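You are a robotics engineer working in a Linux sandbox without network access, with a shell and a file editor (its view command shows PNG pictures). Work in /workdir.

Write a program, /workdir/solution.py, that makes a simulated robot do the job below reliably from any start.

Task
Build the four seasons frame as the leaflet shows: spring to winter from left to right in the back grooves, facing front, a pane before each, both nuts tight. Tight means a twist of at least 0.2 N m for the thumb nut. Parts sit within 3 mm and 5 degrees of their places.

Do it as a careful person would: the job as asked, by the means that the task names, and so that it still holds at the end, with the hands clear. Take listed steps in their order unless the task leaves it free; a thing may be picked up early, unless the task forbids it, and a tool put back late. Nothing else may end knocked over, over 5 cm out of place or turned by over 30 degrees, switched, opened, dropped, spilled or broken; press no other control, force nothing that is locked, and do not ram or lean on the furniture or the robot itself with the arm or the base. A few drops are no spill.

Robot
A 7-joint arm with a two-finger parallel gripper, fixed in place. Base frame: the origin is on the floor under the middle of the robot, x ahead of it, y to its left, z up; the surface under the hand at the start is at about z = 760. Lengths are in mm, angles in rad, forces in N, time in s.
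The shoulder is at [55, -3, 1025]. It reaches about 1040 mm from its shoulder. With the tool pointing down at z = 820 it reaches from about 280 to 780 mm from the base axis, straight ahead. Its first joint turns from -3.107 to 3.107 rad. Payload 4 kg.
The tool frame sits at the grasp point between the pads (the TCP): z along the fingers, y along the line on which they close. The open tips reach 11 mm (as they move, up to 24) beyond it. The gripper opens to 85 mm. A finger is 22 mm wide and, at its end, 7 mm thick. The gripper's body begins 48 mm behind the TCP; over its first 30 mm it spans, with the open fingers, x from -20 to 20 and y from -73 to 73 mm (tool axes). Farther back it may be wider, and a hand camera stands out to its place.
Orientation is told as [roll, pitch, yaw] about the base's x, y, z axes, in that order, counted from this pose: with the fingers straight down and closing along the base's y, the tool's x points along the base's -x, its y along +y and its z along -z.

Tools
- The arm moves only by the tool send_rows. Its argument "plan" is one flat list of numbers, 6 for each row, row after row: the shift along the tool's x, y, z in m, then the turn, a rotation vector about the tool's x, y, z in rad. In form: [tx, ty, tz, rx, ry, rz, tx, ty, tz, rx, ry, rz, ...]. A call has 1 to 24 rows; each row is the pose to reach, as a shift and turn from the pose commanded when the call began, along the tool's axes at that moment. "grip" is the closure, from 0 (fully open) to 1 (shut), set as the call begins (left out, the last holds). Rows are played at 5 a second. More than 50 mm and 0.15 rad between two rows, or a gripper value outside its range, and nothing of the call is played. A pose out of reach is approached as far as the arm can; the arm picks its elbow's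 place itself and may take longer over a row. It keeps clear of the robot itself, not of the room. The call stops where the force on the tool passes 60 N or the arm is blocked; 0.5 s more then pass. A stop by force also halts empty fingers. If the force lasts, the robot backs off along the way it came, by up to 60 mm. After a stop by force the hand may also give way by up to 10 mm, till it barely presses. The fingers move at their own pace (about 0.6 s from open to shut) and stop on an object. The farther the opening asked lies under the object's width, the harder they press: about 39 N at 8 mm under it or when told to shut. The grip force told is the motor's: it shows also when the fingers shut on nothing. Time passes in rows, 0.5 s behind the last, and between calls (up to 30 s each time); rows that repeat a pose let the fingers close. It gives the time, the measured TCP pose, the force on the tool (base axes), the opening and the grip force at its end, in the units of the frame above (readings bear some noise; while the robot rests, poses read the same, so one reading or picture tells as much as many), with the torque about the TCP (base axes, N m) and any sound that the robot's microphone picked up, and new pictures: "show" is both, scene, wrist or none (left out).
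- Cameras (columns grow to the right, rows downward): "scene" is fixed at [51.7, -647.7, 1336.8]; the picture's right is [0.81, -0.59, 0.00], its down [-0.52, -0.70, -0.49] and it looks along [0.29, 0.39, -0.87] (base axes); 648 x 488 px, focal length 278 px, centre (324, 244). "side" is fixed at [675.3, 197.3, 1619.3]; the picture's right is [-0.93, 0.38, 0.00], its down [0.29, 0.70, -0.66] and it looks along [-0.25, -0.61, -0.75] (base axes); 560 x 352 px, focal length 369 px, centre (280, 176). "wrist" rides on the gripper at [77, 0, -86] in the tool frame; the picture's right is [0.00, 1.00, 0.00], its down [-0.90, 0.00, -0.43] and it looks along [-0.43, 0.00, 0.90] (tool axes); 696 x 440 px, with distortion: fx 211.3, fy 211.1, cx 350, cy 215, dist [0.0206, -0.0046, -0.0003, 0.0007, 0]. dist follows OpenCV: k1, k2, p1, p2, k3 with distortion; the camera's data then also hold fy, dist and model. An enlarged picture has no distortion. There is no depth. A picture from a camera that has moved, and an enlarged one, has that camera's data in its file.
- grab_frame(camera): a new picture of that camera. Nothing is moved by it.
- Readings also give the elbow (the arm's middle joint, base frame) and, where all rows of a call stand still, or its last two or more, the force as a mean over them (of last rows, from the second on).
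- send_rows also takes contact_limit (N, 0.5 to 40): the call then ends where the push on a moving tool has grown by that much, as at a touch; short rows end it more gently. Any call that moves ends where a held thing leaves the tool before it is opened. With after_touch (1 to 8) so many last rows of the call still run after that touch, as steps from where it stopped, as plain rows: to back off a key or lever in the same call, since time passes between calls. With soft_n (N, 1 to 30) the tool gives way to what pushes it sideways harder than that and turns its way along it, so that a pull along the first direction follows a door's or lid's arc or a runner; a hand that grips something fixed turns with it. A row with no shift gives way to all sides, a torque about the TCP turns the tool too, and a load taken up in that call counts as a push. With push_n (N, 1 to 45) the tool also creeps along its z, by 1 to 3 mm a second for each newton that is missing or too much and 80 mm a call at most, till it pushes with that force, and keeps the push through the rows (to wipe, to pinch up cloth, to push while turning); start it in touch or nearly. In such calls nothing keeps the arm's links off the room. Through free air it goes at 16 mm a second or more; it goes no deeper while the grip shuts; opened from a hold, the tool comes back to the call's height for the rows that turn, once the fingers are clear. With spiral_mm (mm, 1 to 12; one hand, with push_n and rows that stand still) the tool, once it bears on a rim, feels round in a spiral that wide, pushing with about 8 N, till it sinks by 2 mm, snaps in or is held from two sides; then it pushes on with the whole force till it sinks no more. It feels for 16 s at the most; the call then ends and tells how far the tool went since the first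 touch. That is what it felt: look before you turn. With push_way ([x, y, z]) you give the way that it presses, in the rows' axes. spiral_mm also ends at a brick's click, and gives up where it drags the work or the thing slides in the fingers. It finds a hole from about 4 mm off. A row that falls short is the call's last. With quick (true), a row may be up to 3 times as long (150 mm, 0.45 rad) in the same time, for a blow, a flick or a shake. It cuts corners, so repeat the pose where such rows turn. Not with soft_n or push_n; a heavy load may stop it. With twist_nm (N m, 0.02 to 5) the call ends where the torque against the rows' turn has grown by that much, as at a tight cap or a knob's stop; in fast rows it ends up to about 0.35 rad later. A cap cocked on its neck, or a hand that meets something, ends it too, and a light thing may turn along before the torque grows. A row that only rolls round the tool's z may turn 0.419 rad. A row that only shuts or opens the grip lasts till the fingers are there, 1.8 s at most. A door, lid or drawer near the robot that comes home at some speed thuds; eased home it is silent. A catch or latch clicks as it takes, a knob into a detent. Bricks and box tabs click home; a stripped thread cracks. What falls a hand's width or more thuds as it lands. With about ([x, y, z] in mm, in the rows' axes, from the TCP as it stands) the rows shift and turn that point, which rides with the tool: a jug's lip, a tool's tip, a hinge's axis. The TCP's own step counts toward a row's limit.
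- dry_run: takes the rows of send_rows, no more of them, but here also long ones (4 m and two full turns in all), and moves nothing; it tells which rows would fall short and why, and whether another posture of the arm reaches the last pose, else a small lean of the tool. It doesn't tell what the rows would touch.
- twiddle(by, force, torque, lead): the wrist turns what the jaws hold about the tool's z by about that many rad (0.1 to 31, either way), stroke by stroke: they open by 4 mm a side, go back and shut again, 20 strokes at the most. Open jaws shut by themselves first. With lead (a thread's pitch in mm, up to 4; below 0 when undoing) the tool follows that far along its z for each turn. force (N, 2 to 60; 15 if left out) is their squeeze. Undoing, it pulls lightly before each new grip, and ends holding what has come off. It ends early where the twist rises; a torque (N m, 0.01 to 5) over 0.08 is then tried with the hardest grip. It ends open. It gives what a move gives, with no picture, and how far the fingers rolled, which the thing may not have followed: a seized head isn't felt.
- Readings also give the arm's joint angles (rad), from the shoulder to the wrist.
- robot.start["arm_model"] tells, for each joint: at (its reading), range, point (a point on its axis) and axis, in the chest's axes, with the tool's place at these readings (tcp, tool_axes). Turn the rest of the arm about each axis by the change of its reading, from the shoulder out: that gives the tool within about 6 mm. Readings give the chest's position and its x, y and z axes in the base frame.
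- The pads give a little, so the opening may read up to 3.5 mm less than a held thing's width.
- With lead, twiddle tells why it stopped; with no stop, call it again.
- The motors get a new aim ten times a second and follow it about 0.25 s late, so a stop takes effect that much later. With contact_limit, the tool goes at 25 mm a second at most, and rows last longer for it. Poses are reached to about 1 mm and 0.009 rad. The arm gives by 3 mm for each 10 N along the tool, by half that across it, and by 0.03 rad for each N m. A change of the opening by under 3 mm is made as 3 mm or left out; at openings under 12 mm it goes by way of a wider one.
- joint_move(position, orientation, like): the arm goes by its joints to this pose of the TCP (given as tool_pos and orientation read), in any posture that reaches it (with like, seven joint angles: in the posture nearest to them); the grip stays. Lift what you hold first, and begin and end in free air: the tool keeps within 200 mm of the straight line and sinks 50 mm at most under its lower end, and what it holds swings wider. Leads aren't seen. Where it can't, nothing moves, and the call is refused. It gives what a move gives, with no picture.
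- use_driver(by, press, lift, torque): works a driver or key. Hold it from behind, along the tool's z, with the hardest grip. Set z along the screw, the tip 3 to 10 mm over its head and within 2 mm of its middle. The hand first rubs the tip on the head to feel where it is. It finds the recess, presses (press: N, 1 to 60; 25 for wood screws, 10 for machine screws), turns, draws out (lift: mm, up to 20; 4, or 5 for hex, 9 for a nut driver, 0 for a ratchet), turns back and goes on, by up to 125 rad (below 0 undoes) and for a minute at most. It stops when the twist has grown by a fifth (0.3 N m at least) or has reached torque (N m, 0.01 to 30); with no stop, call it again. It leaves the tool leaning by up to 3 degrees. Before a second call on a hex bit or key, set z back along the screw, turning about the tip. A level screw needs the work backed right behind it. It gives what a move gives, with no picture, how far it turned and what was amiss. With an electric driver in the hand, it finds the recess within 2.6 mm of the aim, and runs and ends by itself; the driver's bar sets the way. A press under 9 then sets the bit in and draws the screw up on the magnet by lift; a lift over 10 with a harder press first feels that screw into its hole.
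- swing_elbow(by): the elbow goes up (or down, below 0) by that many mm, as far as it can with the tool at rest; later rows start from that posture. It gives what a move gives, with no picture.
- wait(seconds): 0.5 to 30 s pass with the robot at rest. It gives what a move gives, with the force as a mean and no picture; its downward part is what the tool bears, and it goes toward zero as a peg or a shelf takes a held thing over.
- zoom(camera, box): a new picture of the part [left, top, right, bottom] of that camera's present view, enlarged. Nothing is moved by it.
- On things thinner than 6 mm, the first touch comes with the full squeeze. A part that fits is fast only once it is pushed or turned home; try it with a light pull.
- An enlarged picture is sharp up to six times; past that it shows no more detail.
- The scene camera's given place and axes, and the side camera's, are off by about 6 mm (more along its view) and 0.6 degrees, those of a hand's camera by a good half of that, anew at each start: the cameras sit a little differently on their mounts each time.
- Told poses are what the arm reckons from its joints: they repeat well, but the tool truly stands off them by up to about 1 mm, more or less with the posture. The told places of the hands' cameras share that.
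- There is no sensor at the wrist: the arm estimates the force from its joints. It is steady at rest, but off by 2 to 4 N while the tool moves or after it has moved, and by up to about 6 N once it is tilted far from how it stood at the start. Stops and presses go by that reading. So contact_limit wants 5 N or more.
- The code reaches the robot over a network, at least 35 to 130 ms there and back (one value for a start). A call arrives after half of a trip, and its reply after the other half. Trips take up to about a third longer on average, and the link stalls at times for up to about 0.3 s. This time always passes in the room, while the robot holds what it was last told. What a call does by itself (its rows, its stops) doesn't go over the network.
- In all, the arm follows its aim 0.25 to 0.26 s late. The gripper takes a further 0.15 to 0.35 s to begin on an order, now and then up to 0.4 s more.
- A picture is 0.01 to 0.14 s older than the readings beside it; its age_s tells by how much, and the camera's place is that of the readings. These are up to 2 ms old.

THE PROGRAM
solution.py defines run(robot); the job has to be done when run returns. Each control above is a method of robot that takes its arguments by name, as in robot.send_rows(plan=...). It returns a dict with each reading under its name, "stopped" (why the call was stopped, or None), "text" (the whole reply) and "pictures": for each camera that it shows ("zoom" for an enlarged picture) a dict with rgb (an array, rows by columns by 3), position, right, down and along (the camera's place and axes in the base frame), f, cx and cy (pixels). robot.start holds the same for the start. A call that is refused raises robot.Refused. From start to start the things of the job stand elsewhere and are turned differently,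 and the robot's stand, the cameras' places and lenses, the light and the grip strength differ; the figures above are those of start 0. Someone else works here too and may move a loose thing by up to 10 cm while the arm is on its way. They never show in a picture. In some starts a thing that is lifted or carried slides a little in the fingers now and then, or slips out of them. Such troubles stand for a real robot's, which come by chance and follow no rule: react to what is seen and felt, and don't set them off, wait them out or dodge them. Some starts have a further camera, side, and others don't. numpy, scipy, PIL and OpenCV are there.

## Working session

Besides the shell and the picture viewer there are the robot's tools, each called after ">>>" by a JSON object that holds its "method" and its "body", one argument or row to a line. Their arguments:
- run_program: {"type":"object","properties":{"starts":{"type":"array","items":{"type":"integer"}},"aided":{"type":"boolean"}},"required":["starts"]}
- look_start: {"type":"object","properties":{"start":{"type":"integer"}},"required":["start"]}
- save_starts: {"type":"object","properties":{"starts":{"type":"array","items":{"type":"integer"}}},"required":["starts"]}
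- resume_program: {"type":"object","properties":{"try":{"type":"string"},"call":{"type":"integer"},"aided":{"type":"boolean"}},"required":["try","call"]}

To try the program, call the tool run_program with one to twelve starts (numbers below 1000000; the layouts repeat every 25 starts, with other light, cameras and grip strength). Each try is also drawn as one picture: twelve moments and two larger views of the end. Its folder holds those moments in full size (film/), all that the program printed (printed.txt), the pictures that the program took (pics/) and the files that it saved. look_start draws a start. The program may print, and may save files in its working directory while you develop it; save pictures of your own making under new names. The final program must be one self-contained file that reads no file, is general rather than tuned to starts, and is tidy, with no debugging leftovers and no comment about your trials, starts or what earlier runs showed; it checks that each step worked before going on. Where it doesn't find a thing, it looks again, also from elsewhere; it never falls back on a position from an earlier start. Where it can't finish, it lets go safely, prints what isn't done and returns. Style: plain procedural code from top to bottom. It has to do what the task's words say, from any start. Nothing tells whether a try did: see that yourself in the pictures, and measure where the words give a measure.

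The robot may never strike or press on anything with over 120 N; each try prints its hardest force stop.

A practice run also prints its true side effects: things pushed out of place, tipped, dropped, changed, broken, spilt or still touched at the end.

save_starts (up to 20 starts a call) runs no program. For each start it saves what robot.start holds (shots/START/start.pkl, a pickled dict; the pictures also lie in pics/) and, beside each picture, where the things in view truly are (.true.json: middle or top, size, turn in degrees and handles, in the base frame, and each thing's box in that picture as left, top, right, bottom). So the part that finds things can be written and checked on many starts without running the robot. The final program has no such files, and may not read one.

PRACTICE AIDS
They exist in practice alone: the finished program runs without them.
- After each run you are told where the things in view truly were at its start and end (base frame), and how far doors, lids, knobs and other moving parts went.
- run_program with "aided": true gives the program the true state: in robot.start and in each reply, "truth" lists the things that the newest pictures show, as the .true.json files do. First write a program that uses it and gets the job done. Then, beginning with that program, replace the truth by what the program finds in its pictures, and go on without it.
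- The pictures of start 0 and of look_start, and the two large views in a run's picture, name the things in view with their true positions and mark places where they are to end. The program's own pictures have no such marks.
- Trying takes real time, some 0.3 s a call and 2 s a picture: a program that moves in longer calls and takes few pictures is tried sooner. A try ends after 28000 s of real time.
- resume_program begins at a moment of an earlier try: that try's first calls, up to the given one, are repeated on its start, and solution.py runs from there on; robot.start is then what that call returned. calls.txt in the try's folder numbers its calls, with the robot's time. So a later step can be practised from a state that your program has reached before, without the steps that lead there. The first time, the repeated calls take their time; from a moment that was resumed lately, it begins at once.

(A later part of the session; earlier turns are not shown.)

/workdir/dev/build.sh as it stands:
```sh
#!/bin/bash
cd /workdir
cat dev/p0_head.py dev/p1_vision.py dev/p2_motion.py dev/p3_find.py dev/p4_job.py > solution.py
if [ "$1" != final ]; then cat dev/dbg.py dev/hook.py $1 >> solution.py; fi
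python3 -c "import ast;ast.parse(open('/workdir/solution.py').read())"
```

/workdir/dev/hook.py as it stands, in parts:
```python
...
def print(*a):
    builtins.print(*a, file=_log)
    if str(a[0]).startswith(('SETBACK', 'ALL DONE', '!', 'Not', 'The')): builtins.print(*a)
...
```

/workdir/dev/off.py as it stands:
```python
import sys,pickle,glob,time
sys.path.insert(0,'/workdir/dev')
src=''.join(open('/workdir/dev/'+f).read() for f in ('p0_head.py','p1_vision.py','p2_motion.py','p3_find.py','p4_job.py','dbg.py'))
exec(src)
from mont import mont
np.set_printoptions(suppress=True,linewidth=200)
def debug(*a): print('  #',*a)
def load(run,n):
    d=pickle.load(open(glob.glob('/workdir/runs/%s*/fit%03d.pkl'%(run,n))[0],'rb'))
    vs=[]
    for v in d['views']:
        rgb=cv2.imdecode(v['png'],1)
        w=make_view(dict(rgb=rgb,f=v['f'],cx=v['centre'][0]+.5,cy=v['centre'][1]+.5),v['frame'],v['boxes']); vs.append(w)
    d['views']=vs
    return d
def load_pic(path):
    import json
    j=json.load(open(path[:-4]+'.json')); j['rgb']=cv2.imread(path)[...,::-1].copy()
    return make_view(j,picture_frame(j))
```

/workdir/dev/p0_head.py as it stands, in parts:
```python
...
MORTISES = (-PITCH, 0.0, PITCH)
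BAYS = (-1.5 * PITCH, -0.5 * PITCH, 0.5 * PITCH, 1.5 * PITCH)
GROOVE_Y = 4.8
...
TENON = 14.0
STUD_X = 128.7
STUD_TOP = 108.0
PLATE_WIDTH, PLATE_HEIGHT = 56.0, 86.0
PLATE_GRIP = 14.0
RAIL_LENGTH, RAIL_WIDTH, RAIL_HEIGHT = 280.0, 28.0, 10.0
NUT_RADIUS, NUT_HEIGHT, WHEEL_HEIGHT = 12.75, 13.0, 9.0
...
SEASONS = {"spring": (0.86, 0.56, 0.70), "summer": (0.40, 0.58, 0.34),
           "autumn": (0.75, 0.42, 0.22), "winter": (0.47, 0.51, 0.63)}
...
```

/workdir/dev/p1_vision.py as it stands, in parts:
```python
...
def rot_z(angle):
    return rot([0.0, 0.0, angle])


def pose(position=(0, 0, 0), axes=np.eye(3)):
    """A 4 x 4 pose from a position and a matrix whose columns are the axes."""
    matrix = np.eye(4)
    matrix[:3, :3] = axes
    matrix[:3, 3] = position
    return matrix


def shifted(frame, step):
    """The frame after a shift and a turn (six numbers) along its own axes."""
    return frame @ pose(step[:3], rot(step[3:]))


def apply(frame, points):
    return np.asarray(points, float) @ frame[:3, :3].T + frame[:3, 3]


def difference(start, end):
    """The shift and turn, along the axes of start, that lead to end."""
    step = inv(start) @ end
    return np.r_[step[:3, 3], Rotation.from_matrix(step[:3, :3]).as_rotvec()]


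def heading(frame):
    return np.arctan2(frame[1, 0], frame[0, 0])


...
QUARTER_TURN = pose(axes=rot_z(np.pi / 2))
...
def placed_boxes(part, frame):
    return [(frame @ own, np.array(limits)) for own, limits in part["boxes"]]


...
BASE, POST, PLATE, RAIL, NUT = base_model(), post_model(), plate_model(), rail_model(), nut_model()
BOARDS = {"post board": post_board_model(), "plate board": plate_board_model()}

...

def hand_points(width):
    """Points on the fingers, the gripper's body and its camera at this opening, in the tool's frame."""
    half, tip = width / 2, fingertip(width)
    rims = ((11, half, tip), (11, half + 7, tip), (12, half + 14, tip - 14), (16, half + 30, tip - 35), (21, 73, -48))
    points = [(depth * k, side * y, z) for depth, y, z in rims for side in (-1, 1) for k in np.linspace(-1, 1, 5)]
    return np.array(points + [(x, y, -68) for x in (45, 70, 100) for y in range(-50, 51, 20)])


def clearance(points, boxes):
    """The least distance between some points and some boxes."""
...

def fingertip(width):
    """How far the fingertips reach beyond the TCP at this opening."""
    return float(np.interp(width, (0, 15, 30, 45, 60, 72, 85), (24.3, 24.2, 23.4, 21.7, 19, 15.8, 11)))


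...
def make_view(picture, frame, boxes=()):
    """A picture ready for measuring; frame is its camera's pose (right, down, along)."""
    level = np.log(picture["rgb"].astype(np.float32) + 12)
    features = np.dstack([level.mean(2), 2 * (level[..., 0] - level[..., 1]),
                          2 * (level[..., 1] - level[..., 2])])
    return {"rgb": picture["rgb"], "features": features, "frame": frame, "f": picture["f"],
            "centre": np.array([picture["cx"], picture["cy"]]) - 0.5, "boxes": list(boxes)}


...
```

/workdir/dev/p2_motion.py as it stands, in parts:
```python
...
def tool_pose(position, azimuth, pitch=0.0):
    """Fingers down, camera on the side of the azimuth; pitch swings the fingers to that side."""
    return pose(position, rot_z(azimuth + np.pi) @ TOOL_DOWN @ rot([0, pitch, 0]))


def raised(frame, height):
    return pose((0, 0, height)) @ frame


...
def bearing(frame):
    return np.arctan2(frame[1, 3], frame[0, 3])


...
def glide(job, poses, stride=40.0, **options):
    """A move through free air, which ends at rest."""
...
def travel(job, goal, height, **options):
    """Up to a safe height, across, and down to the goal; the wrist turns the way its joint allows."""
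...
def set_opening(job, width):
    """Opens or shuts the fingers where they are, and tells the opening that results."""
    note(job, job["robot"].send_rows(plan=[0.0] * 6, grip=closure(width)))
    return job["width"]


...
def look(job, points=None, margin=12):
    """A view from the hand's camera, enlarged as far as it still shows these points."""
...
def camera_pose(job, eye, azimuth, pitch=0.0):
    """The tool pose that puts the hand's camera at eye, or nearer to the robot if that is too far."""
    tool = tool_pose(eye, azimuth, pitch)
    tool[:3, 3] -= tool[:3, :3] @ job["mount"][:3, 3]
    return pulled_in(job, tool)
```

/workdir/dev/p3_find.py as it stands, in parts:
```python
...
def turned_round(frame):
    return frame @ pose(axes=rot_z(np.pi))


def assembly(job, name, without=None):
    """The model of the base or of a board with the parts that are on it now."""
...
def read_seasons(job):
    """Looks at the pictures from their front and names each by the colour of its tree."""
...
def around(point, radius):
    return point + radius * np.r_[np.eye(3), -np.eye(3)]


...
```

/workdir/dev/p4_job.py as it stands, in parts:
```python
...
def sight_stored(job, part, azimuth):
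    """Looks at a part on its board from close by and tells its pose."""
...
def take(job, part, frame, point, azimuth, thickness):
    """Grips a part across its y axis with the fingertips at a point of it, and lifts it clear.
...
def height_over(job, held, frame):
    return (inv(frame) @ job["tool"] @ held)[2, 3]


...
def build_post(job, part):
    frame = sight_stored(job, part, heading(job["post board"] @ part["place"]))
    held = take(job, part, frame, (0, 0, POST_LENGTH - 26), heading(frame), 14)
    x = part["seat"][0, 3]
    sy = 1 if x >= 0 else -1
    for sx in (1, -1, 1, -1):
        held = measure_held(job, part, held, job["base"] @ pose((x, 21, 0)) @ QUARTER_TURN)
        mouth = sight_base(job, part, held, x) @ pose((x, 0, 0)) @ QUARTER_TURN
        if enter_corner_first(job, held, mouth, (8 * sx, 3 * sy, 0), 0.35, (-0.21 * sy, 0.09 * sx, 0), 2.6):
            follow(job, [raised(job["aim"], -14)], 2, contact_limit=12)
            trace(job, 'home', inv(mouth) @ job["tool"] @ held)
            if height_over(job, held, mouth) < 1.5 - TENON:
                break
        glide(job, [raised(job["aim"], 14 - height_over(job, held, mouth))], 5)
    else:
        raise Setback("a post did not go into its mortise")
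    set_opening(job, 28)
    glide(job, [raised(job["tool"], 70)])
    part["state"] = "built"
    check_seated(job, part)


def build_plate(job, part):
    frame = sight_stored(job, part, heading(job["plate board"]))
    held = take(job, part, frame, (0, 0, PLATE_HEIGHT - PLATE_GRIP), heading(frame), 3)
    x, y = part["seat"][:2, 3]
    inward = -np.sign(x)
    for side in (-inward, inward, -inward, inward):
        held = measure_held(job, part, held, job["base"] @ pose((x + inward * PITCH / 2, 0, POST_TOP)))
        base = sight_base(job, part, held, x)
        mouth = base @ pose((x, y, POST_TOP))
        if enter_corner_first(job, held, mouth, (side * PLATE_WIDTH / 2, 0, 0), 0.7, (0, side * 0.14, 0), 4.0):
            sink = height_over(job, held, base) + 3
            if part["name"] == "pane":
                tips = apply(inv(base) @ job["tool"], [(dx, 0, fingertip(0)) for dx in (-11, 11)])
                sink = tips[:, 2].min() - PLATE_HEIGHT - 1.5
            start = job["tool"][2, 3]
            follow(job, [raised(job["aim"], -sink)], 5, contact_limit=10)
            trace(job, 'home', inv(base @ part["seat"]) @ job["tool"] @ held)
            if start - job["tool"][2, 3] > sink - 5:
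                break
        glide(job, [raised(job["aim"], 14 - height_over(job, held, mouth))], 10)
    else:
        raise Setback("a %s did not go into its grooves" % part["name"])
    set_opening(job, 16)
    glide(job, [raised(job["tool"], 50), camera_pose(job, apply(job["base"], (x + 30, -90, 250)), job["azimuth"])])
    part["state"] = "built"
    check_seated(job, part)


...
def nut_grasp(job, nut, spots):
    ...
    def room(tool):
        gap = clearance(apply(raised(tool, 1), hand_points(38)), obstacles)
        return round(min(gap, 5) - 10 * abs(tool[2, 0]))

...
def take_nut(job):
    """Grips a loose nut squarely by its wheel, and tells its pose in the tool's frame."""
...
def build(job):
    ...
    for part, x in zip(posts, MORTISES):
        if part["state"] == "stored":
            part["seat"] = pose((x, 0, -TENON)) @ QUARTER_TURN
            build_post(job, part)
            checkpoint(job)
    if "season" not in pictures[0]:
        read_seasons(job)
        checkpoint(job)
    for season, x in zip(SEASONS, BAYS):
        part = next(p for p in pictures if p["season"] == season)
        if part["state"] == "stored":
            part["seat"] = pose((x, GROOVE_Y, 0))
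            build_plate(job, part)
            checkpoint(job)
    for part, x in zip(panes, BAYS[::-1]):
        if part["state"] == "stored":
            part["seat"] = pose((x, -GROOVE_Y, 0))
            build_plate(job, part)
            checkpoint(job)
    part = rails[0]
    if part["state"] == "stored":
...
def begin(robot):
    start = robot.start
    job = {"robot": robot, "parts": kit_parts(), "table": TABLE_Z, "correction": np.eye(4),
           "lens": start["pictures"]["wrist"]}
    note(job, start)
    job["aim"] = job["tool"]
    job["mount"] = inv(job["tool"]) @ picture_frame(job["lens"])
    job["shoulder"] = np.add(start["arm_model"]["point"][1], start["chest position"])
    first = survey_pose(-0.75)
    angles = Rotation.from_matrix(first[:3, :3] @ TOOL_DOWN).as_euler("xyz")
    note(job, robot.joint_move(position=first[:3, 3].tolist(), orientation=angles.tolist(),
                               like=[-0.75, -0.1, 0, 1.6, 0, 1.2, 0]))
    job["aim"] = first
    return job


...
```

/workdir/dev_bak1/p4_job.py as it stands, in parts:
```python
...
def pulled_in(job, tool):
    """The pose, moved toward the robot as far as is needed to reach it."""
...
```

View /workdir/pics/m_drops.png

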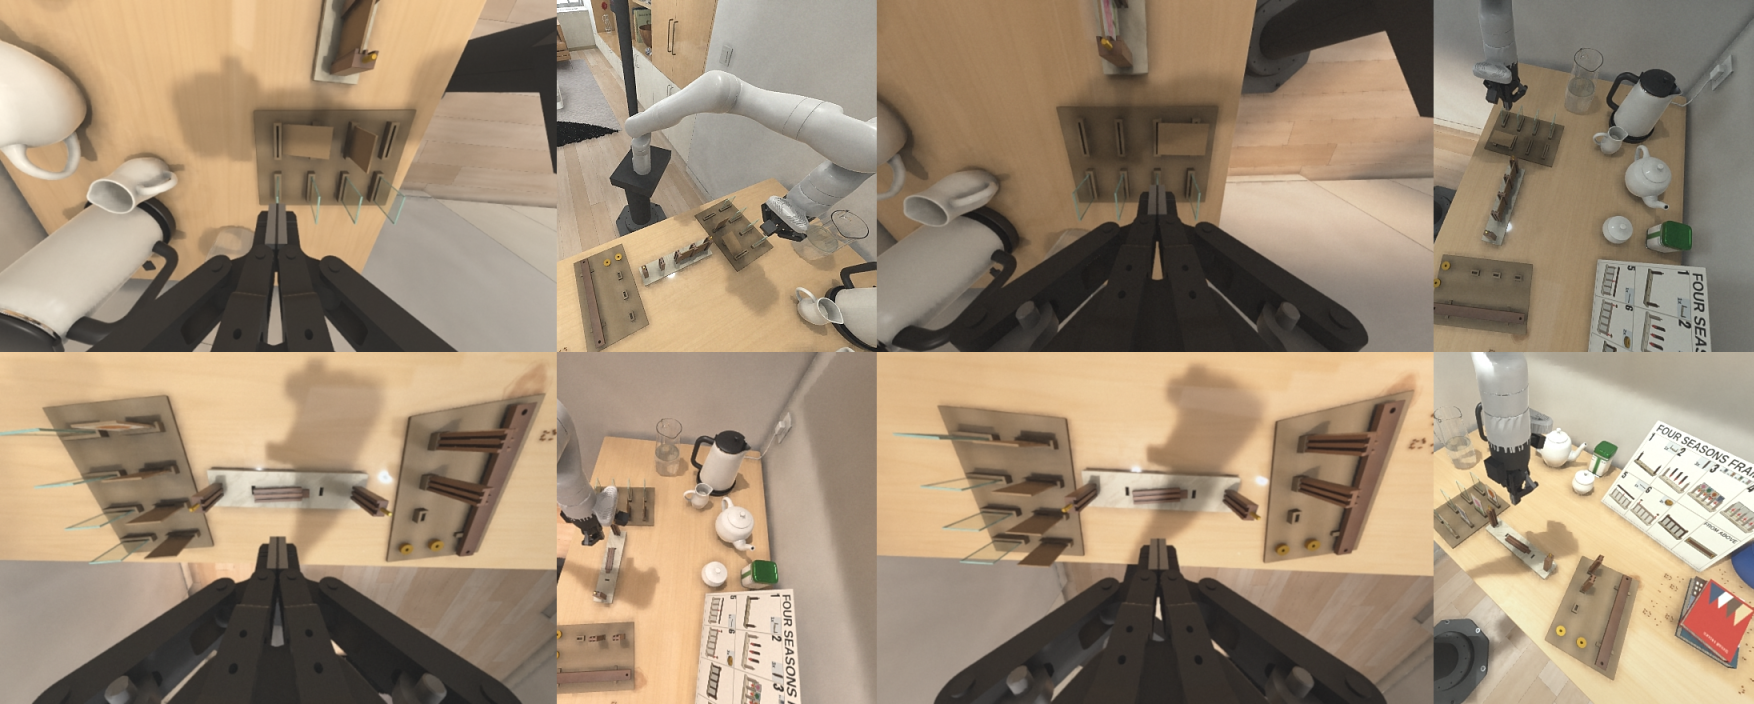

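```bash
cd /workdir; cp -r dev dev_bak2
python3 - <<'E'
import re
p='dev/p1_vision.py'; s=open(p).read()
a=s.index('def hand_points(width):'); b=s.index('def fingertip(width):')
s=s[:a]+'''def hand_balls(width):
    """Balls (x, y, z, radius in the tool's frame) that fill the hand at this opening, its camera and the wrist."""
    half, tip = width / 2, fingertip(width)
    finger = [(x, half + y, tip, 0) for x in (-11, 0, 11) for y in (0, 7)]
    finger += [(x, half + 3.6, tip - z, 3.6) for x in (-7.4, 0, 7.4) for z in (5, 12)]
    finger += [(x, half + y, tip - z, 7) for x in (-6.5, 6.5) for y, z in ((7, 21), (10, 32), (18, 42))]
    finger += [(x, y, z, 9) for x in (-6, 6) for y, z in np.linspace((half + 23, tip - 51), (60, -76), 4)]
    finger += [(0, half / 2 + 8, tip - 68, 20), (78, 15, -96, 20), (78, 45, -96, 20)]
    trunk = [(0, 0, -100, 43), (50, 0, -120, 25)] + [(0, 0, -z, 50) for z in range(150, 340, 45)]
    return np.r_[finger, np.array(finger) * (1, -1, 1, 1), trunk]


def hand_gaps(tools, width, boxes):
    """For each tool pose, the distance from each of the hand's balls to the nearest box."""
    balls, tools = hand_balls(width), np.asarray(tools)
    centres = balls[:, :3] @ tools[:, :3, :3].transpose(0, 2, 1) + tools[:, None, :3, 3]
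    gaps = np.full(centres.shape[:2], np.inf)
    for frame, limits in boxes:
        outside = np.abs(apply(inv(frame), centres) - limits.mean(1)) - np.ptp(limits, axis=1) / 2
        gaps = np.minimum(gaps, np.linalg.norm(np.maximum(outside, 0), axis=2) + np.minimum(outside.max(2), 0))
    return gaps - balls[:, 3]


'''+s[b:]
open(p,'w').write(s)
p='dev/p0_head.py'; s=open(p).read()
s=s.replace('PLATE_GRIP = 14.0\n','POST_GRIP, PLATE_GRIP = 32.0, 24.0\n')
open(p,'w').write(s)
p='dev/p4_job.py'; s=open(p).read()
s=s.replace('POST_LENGTH - 26)','POST_LENGTH - POST_GRIP)')
s=s.replace('''            sink = height_over(job, held, base) + 3
            if part["name"] == "pane":
                tips = apply(inv(base) @ job["tool"], [(dx, 0, fingertip(0)) for dx in (-11, 11)])
                sink = tips[:, 2].min() - PLATE_HEIGHT - 1.5
''','''            sinks = np.arange(height_over(job, held, base) + 3)
            gaps = hand_gaps([raised(job["tool"], -s) for s in sinks], 14, placed_boxes(assembly(job, "base"), base))
            sink = np.sum(np.minimum.accumulate(gaps.min(1)) > 2.5)
''')
s=s.replace('''        gap = clearance(apply(raised(tool, 1), hand_points(38)), obstacles)''','''        gap = hand_gaps([raised(tool, 1)], 38, obstacles).min()''')
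s=s.replace('''    for season, x in zip(SEASONS, BAYS):
        part = next(p for p in pictures if p["season"] == season)
        if part["state"] == "stored":
            part["seat"] = pose((x, GROOVE_Y, 0))
''','''    for part in pictures:
        if part["state"] == "stored":
            part["seat"] = pose((BAYS[list(SEASONS).index(part["season"])], GROOVE_Y, 0))
''')
open(p,'w').write(s)
E
cat > dev/drops.py <<'E'


# practice only: build a few parts, then open the fingers somewhere on the way and photograph what fell
import json
def pack(v):
    return dict({k: x for k, x in v.items() if k not in ('features', 'rgb')}, png=cv2.imencode('.png', v['rgb'])[1])
def photograph(job, part, lost, tag):
    robot = job['robot']
    robot.wait(seconds=1.5)
    spot = np.r_[lost[:2, 3], job['table'] + 20]
    az = bearing(lost)
    zone = spot + np.array([(x, y, 0) for x in (-150, 150) for y in (-150, 150)]) @ rot_z(az).T
    views, truths = [], []
    for dx, dy in ((-120, -110), (-120, 110), (10, 0)):
        eye = spot + rot_z(az) @ (dx, dy, 330)
        travel(job, camera_pose(job, eye, az, 0.44), job['table'] + 230, grip=0.0)
        views.append(look(job, zone, 0)); truths += robot.last.get('truth') or []
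    key = {'post': 'post', 'picture': part.get('season', 'picture'), 'pane': 'pane', 'rail': 'rail', 'nut': 'nut'}[part['name']]
    T = [t for t in truths if key in t['name'] and 'board' not in t['name']]
    known = [apply(job['base'] @ p['seat'] if p['state'] == 'built' else job[p['board']] @ p['place'], (0, 0, 45)) for p in job['parts'] if p['name'] == part['name'] and p is not part and p['state'] in ('built', 'stored') and p['name'] != 'nut']
    T = [t for t in T if all(np.linalg.norm(np.array(t['centre']) - k) > 10 for k in known)]
    T.sort(key=lambda t: np.linalg.norm(np.array(t['centre'])[:2] - spot[:2]))
    close = []
    if T:
        c = np.array(T[0]['centre'], float)
        for dx, dy in ((-60, -70), (-60, 70), (60, 0)):
            eye = c + rot_z(az) @ (dx, dy, 0); eye[2] = job['table'] + 290
            travel(job, camera_pose(job, eye, az, 0.2), job['table'] + 190, grip=0.0)
            close.append(look(job, around(c, 150 if part['name'] == 'rail' else 65), 0))
        print('! %s %s at' % (tag, part['name']), apply(inv(job['base']), spot).round()[:2], '->', apply(inv(job['base']), c).round(), T[0]['tilt'])
    else:
        print('! %s %s not seen' % (tag, part['name']))
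    lens = dict(job['lens'], rgb=job['lens']['rgb'].shape)
    pickle.dump(dict(job=dict({k: v for k, v in job.items() if k not in ('robot', 'reply')}, lens=lens), index=[p is part for p in job['parts']].index(True),
                     lost=lost, views=[pack(v) for v in views], close=[pack(v) for v in close], truth=T[:1]), open('drop_%s.pkl' % part['name'], 'wb'))
def drop(job, part, rng):
    if part['name'] == 'nut':
        held = take_nut(job); target = job['base'] @ pose((STUD_X * rng.choice([-1, 1]), 0, STUD_TOP + 45))
    else:
        if part['name'] == 'rail':
            frame = job["post board"] @ part["place"]
            if np.dot(frame[:2, 0], frame[:2, 3]) < 0: part["place"] = turned_round(part["place"])
        frame = sight_stored(job, part, heading(job[part['board']] @ part['place']))
        point, w, target = {'post': ((0, 0, 70), 14, pose((rng.choice(MORTISES), 21, 128)) @ QUARTER_TURN), 'rail': ((38, 0, -3), 28, pose((0, 0, 135)))}.get(part['name'], ((0, 0, 62), 3, pose((rng.choice(BAYS), 0, 128))))
        held = take(job, part, frame, point, heading(frame), w); target = job['base'] @ target
    part['state'] = 'loose'
    start = job['aim']; end = target @ inv(held)
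    start = pulled_in(job, raised(start, max(0, end[2, 3] - start[2, 3])))
    share = float(np.clip(rng.uniform(-0.25, 1.25), 0, 1))
    step = difference(start, end)
    glide(job, [start, shifted(start, step * share)])
    lost = job['tool'] @ held
    set_opening(job, job['width'] + 14)
    photograph(job, part, lost, 'drop %.1f' % share)
def build(job):
    seed = int(abs(job['correction'][0, 3]) * 1e6) % 100000
    rng = np.random.default_rng(seed)
    count = int(rng.choice([0, 1, 2, 3, 3, 4, 5, 6, 7, 8]))
    parts = job['parts']
    try:
        for i, part in enumerate(parts[:count]):
            if i < 3:
                part["seat"] = pose((MORTISES[i], 0, -TENON)) @ QUARTER_TURN; build_post(job, part)
            else:
                if 'season' not in parts[3]: read_seasons(job)
                part["seat"] = pose((BAYS[list(SEASONS).index(part["season"])], GROOVE_Y, 0)) if i < 7 else pose((BAYS[10 - i], -GROOVE_Y, 0))
                build_plate(job, part)
        if 'season' not in parts[3]: read_seasons(job)
    except Setback as e:
        print('! real', e, job['reply']['stopped'])
        part['state'] = 'loose'
        photograph(job, part, job['tool'], 'slip')
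        if 'season' not in parts[3]: read_seasons(job)
    done = [p['name'] for p in parts if p['state'] == 'loose']
    for name in ('post', 'picture', 'pane', 'nut', 'rail'):
        left = [p for p in parts if p['name'] == name and p['state'] == 'stored']
        if left and name not in done:
            try:
                drop(job, left[0], rng)
            except Setback as e:
                print('! setback', name, e, job['reply']['stopped'])
                if left[0]['state'] == 'loose' or 'left' in str(job['reply']['stopped']):
                    left[0]['state'] = 'loose'; photograph(job, left[0], job['tool'], 'slip')
                else:
                    set_opening(job, 50); glide(job, [pulled_in(job, raised(job['tool'], 80))])
E
bash dev/build.sh dev/drops.py; python3 - <<'E'
exec(open('/workdir/dev/off.py').read())
print(hand_balls(56).shape, hand_gaps([tool_pose((0,0,100),0)],56,[(np.eye(4),np.array([[-100,100],[-100,100],[-10,0.]]))]).min())
E
```

```text
(65, 4) 80.28
```

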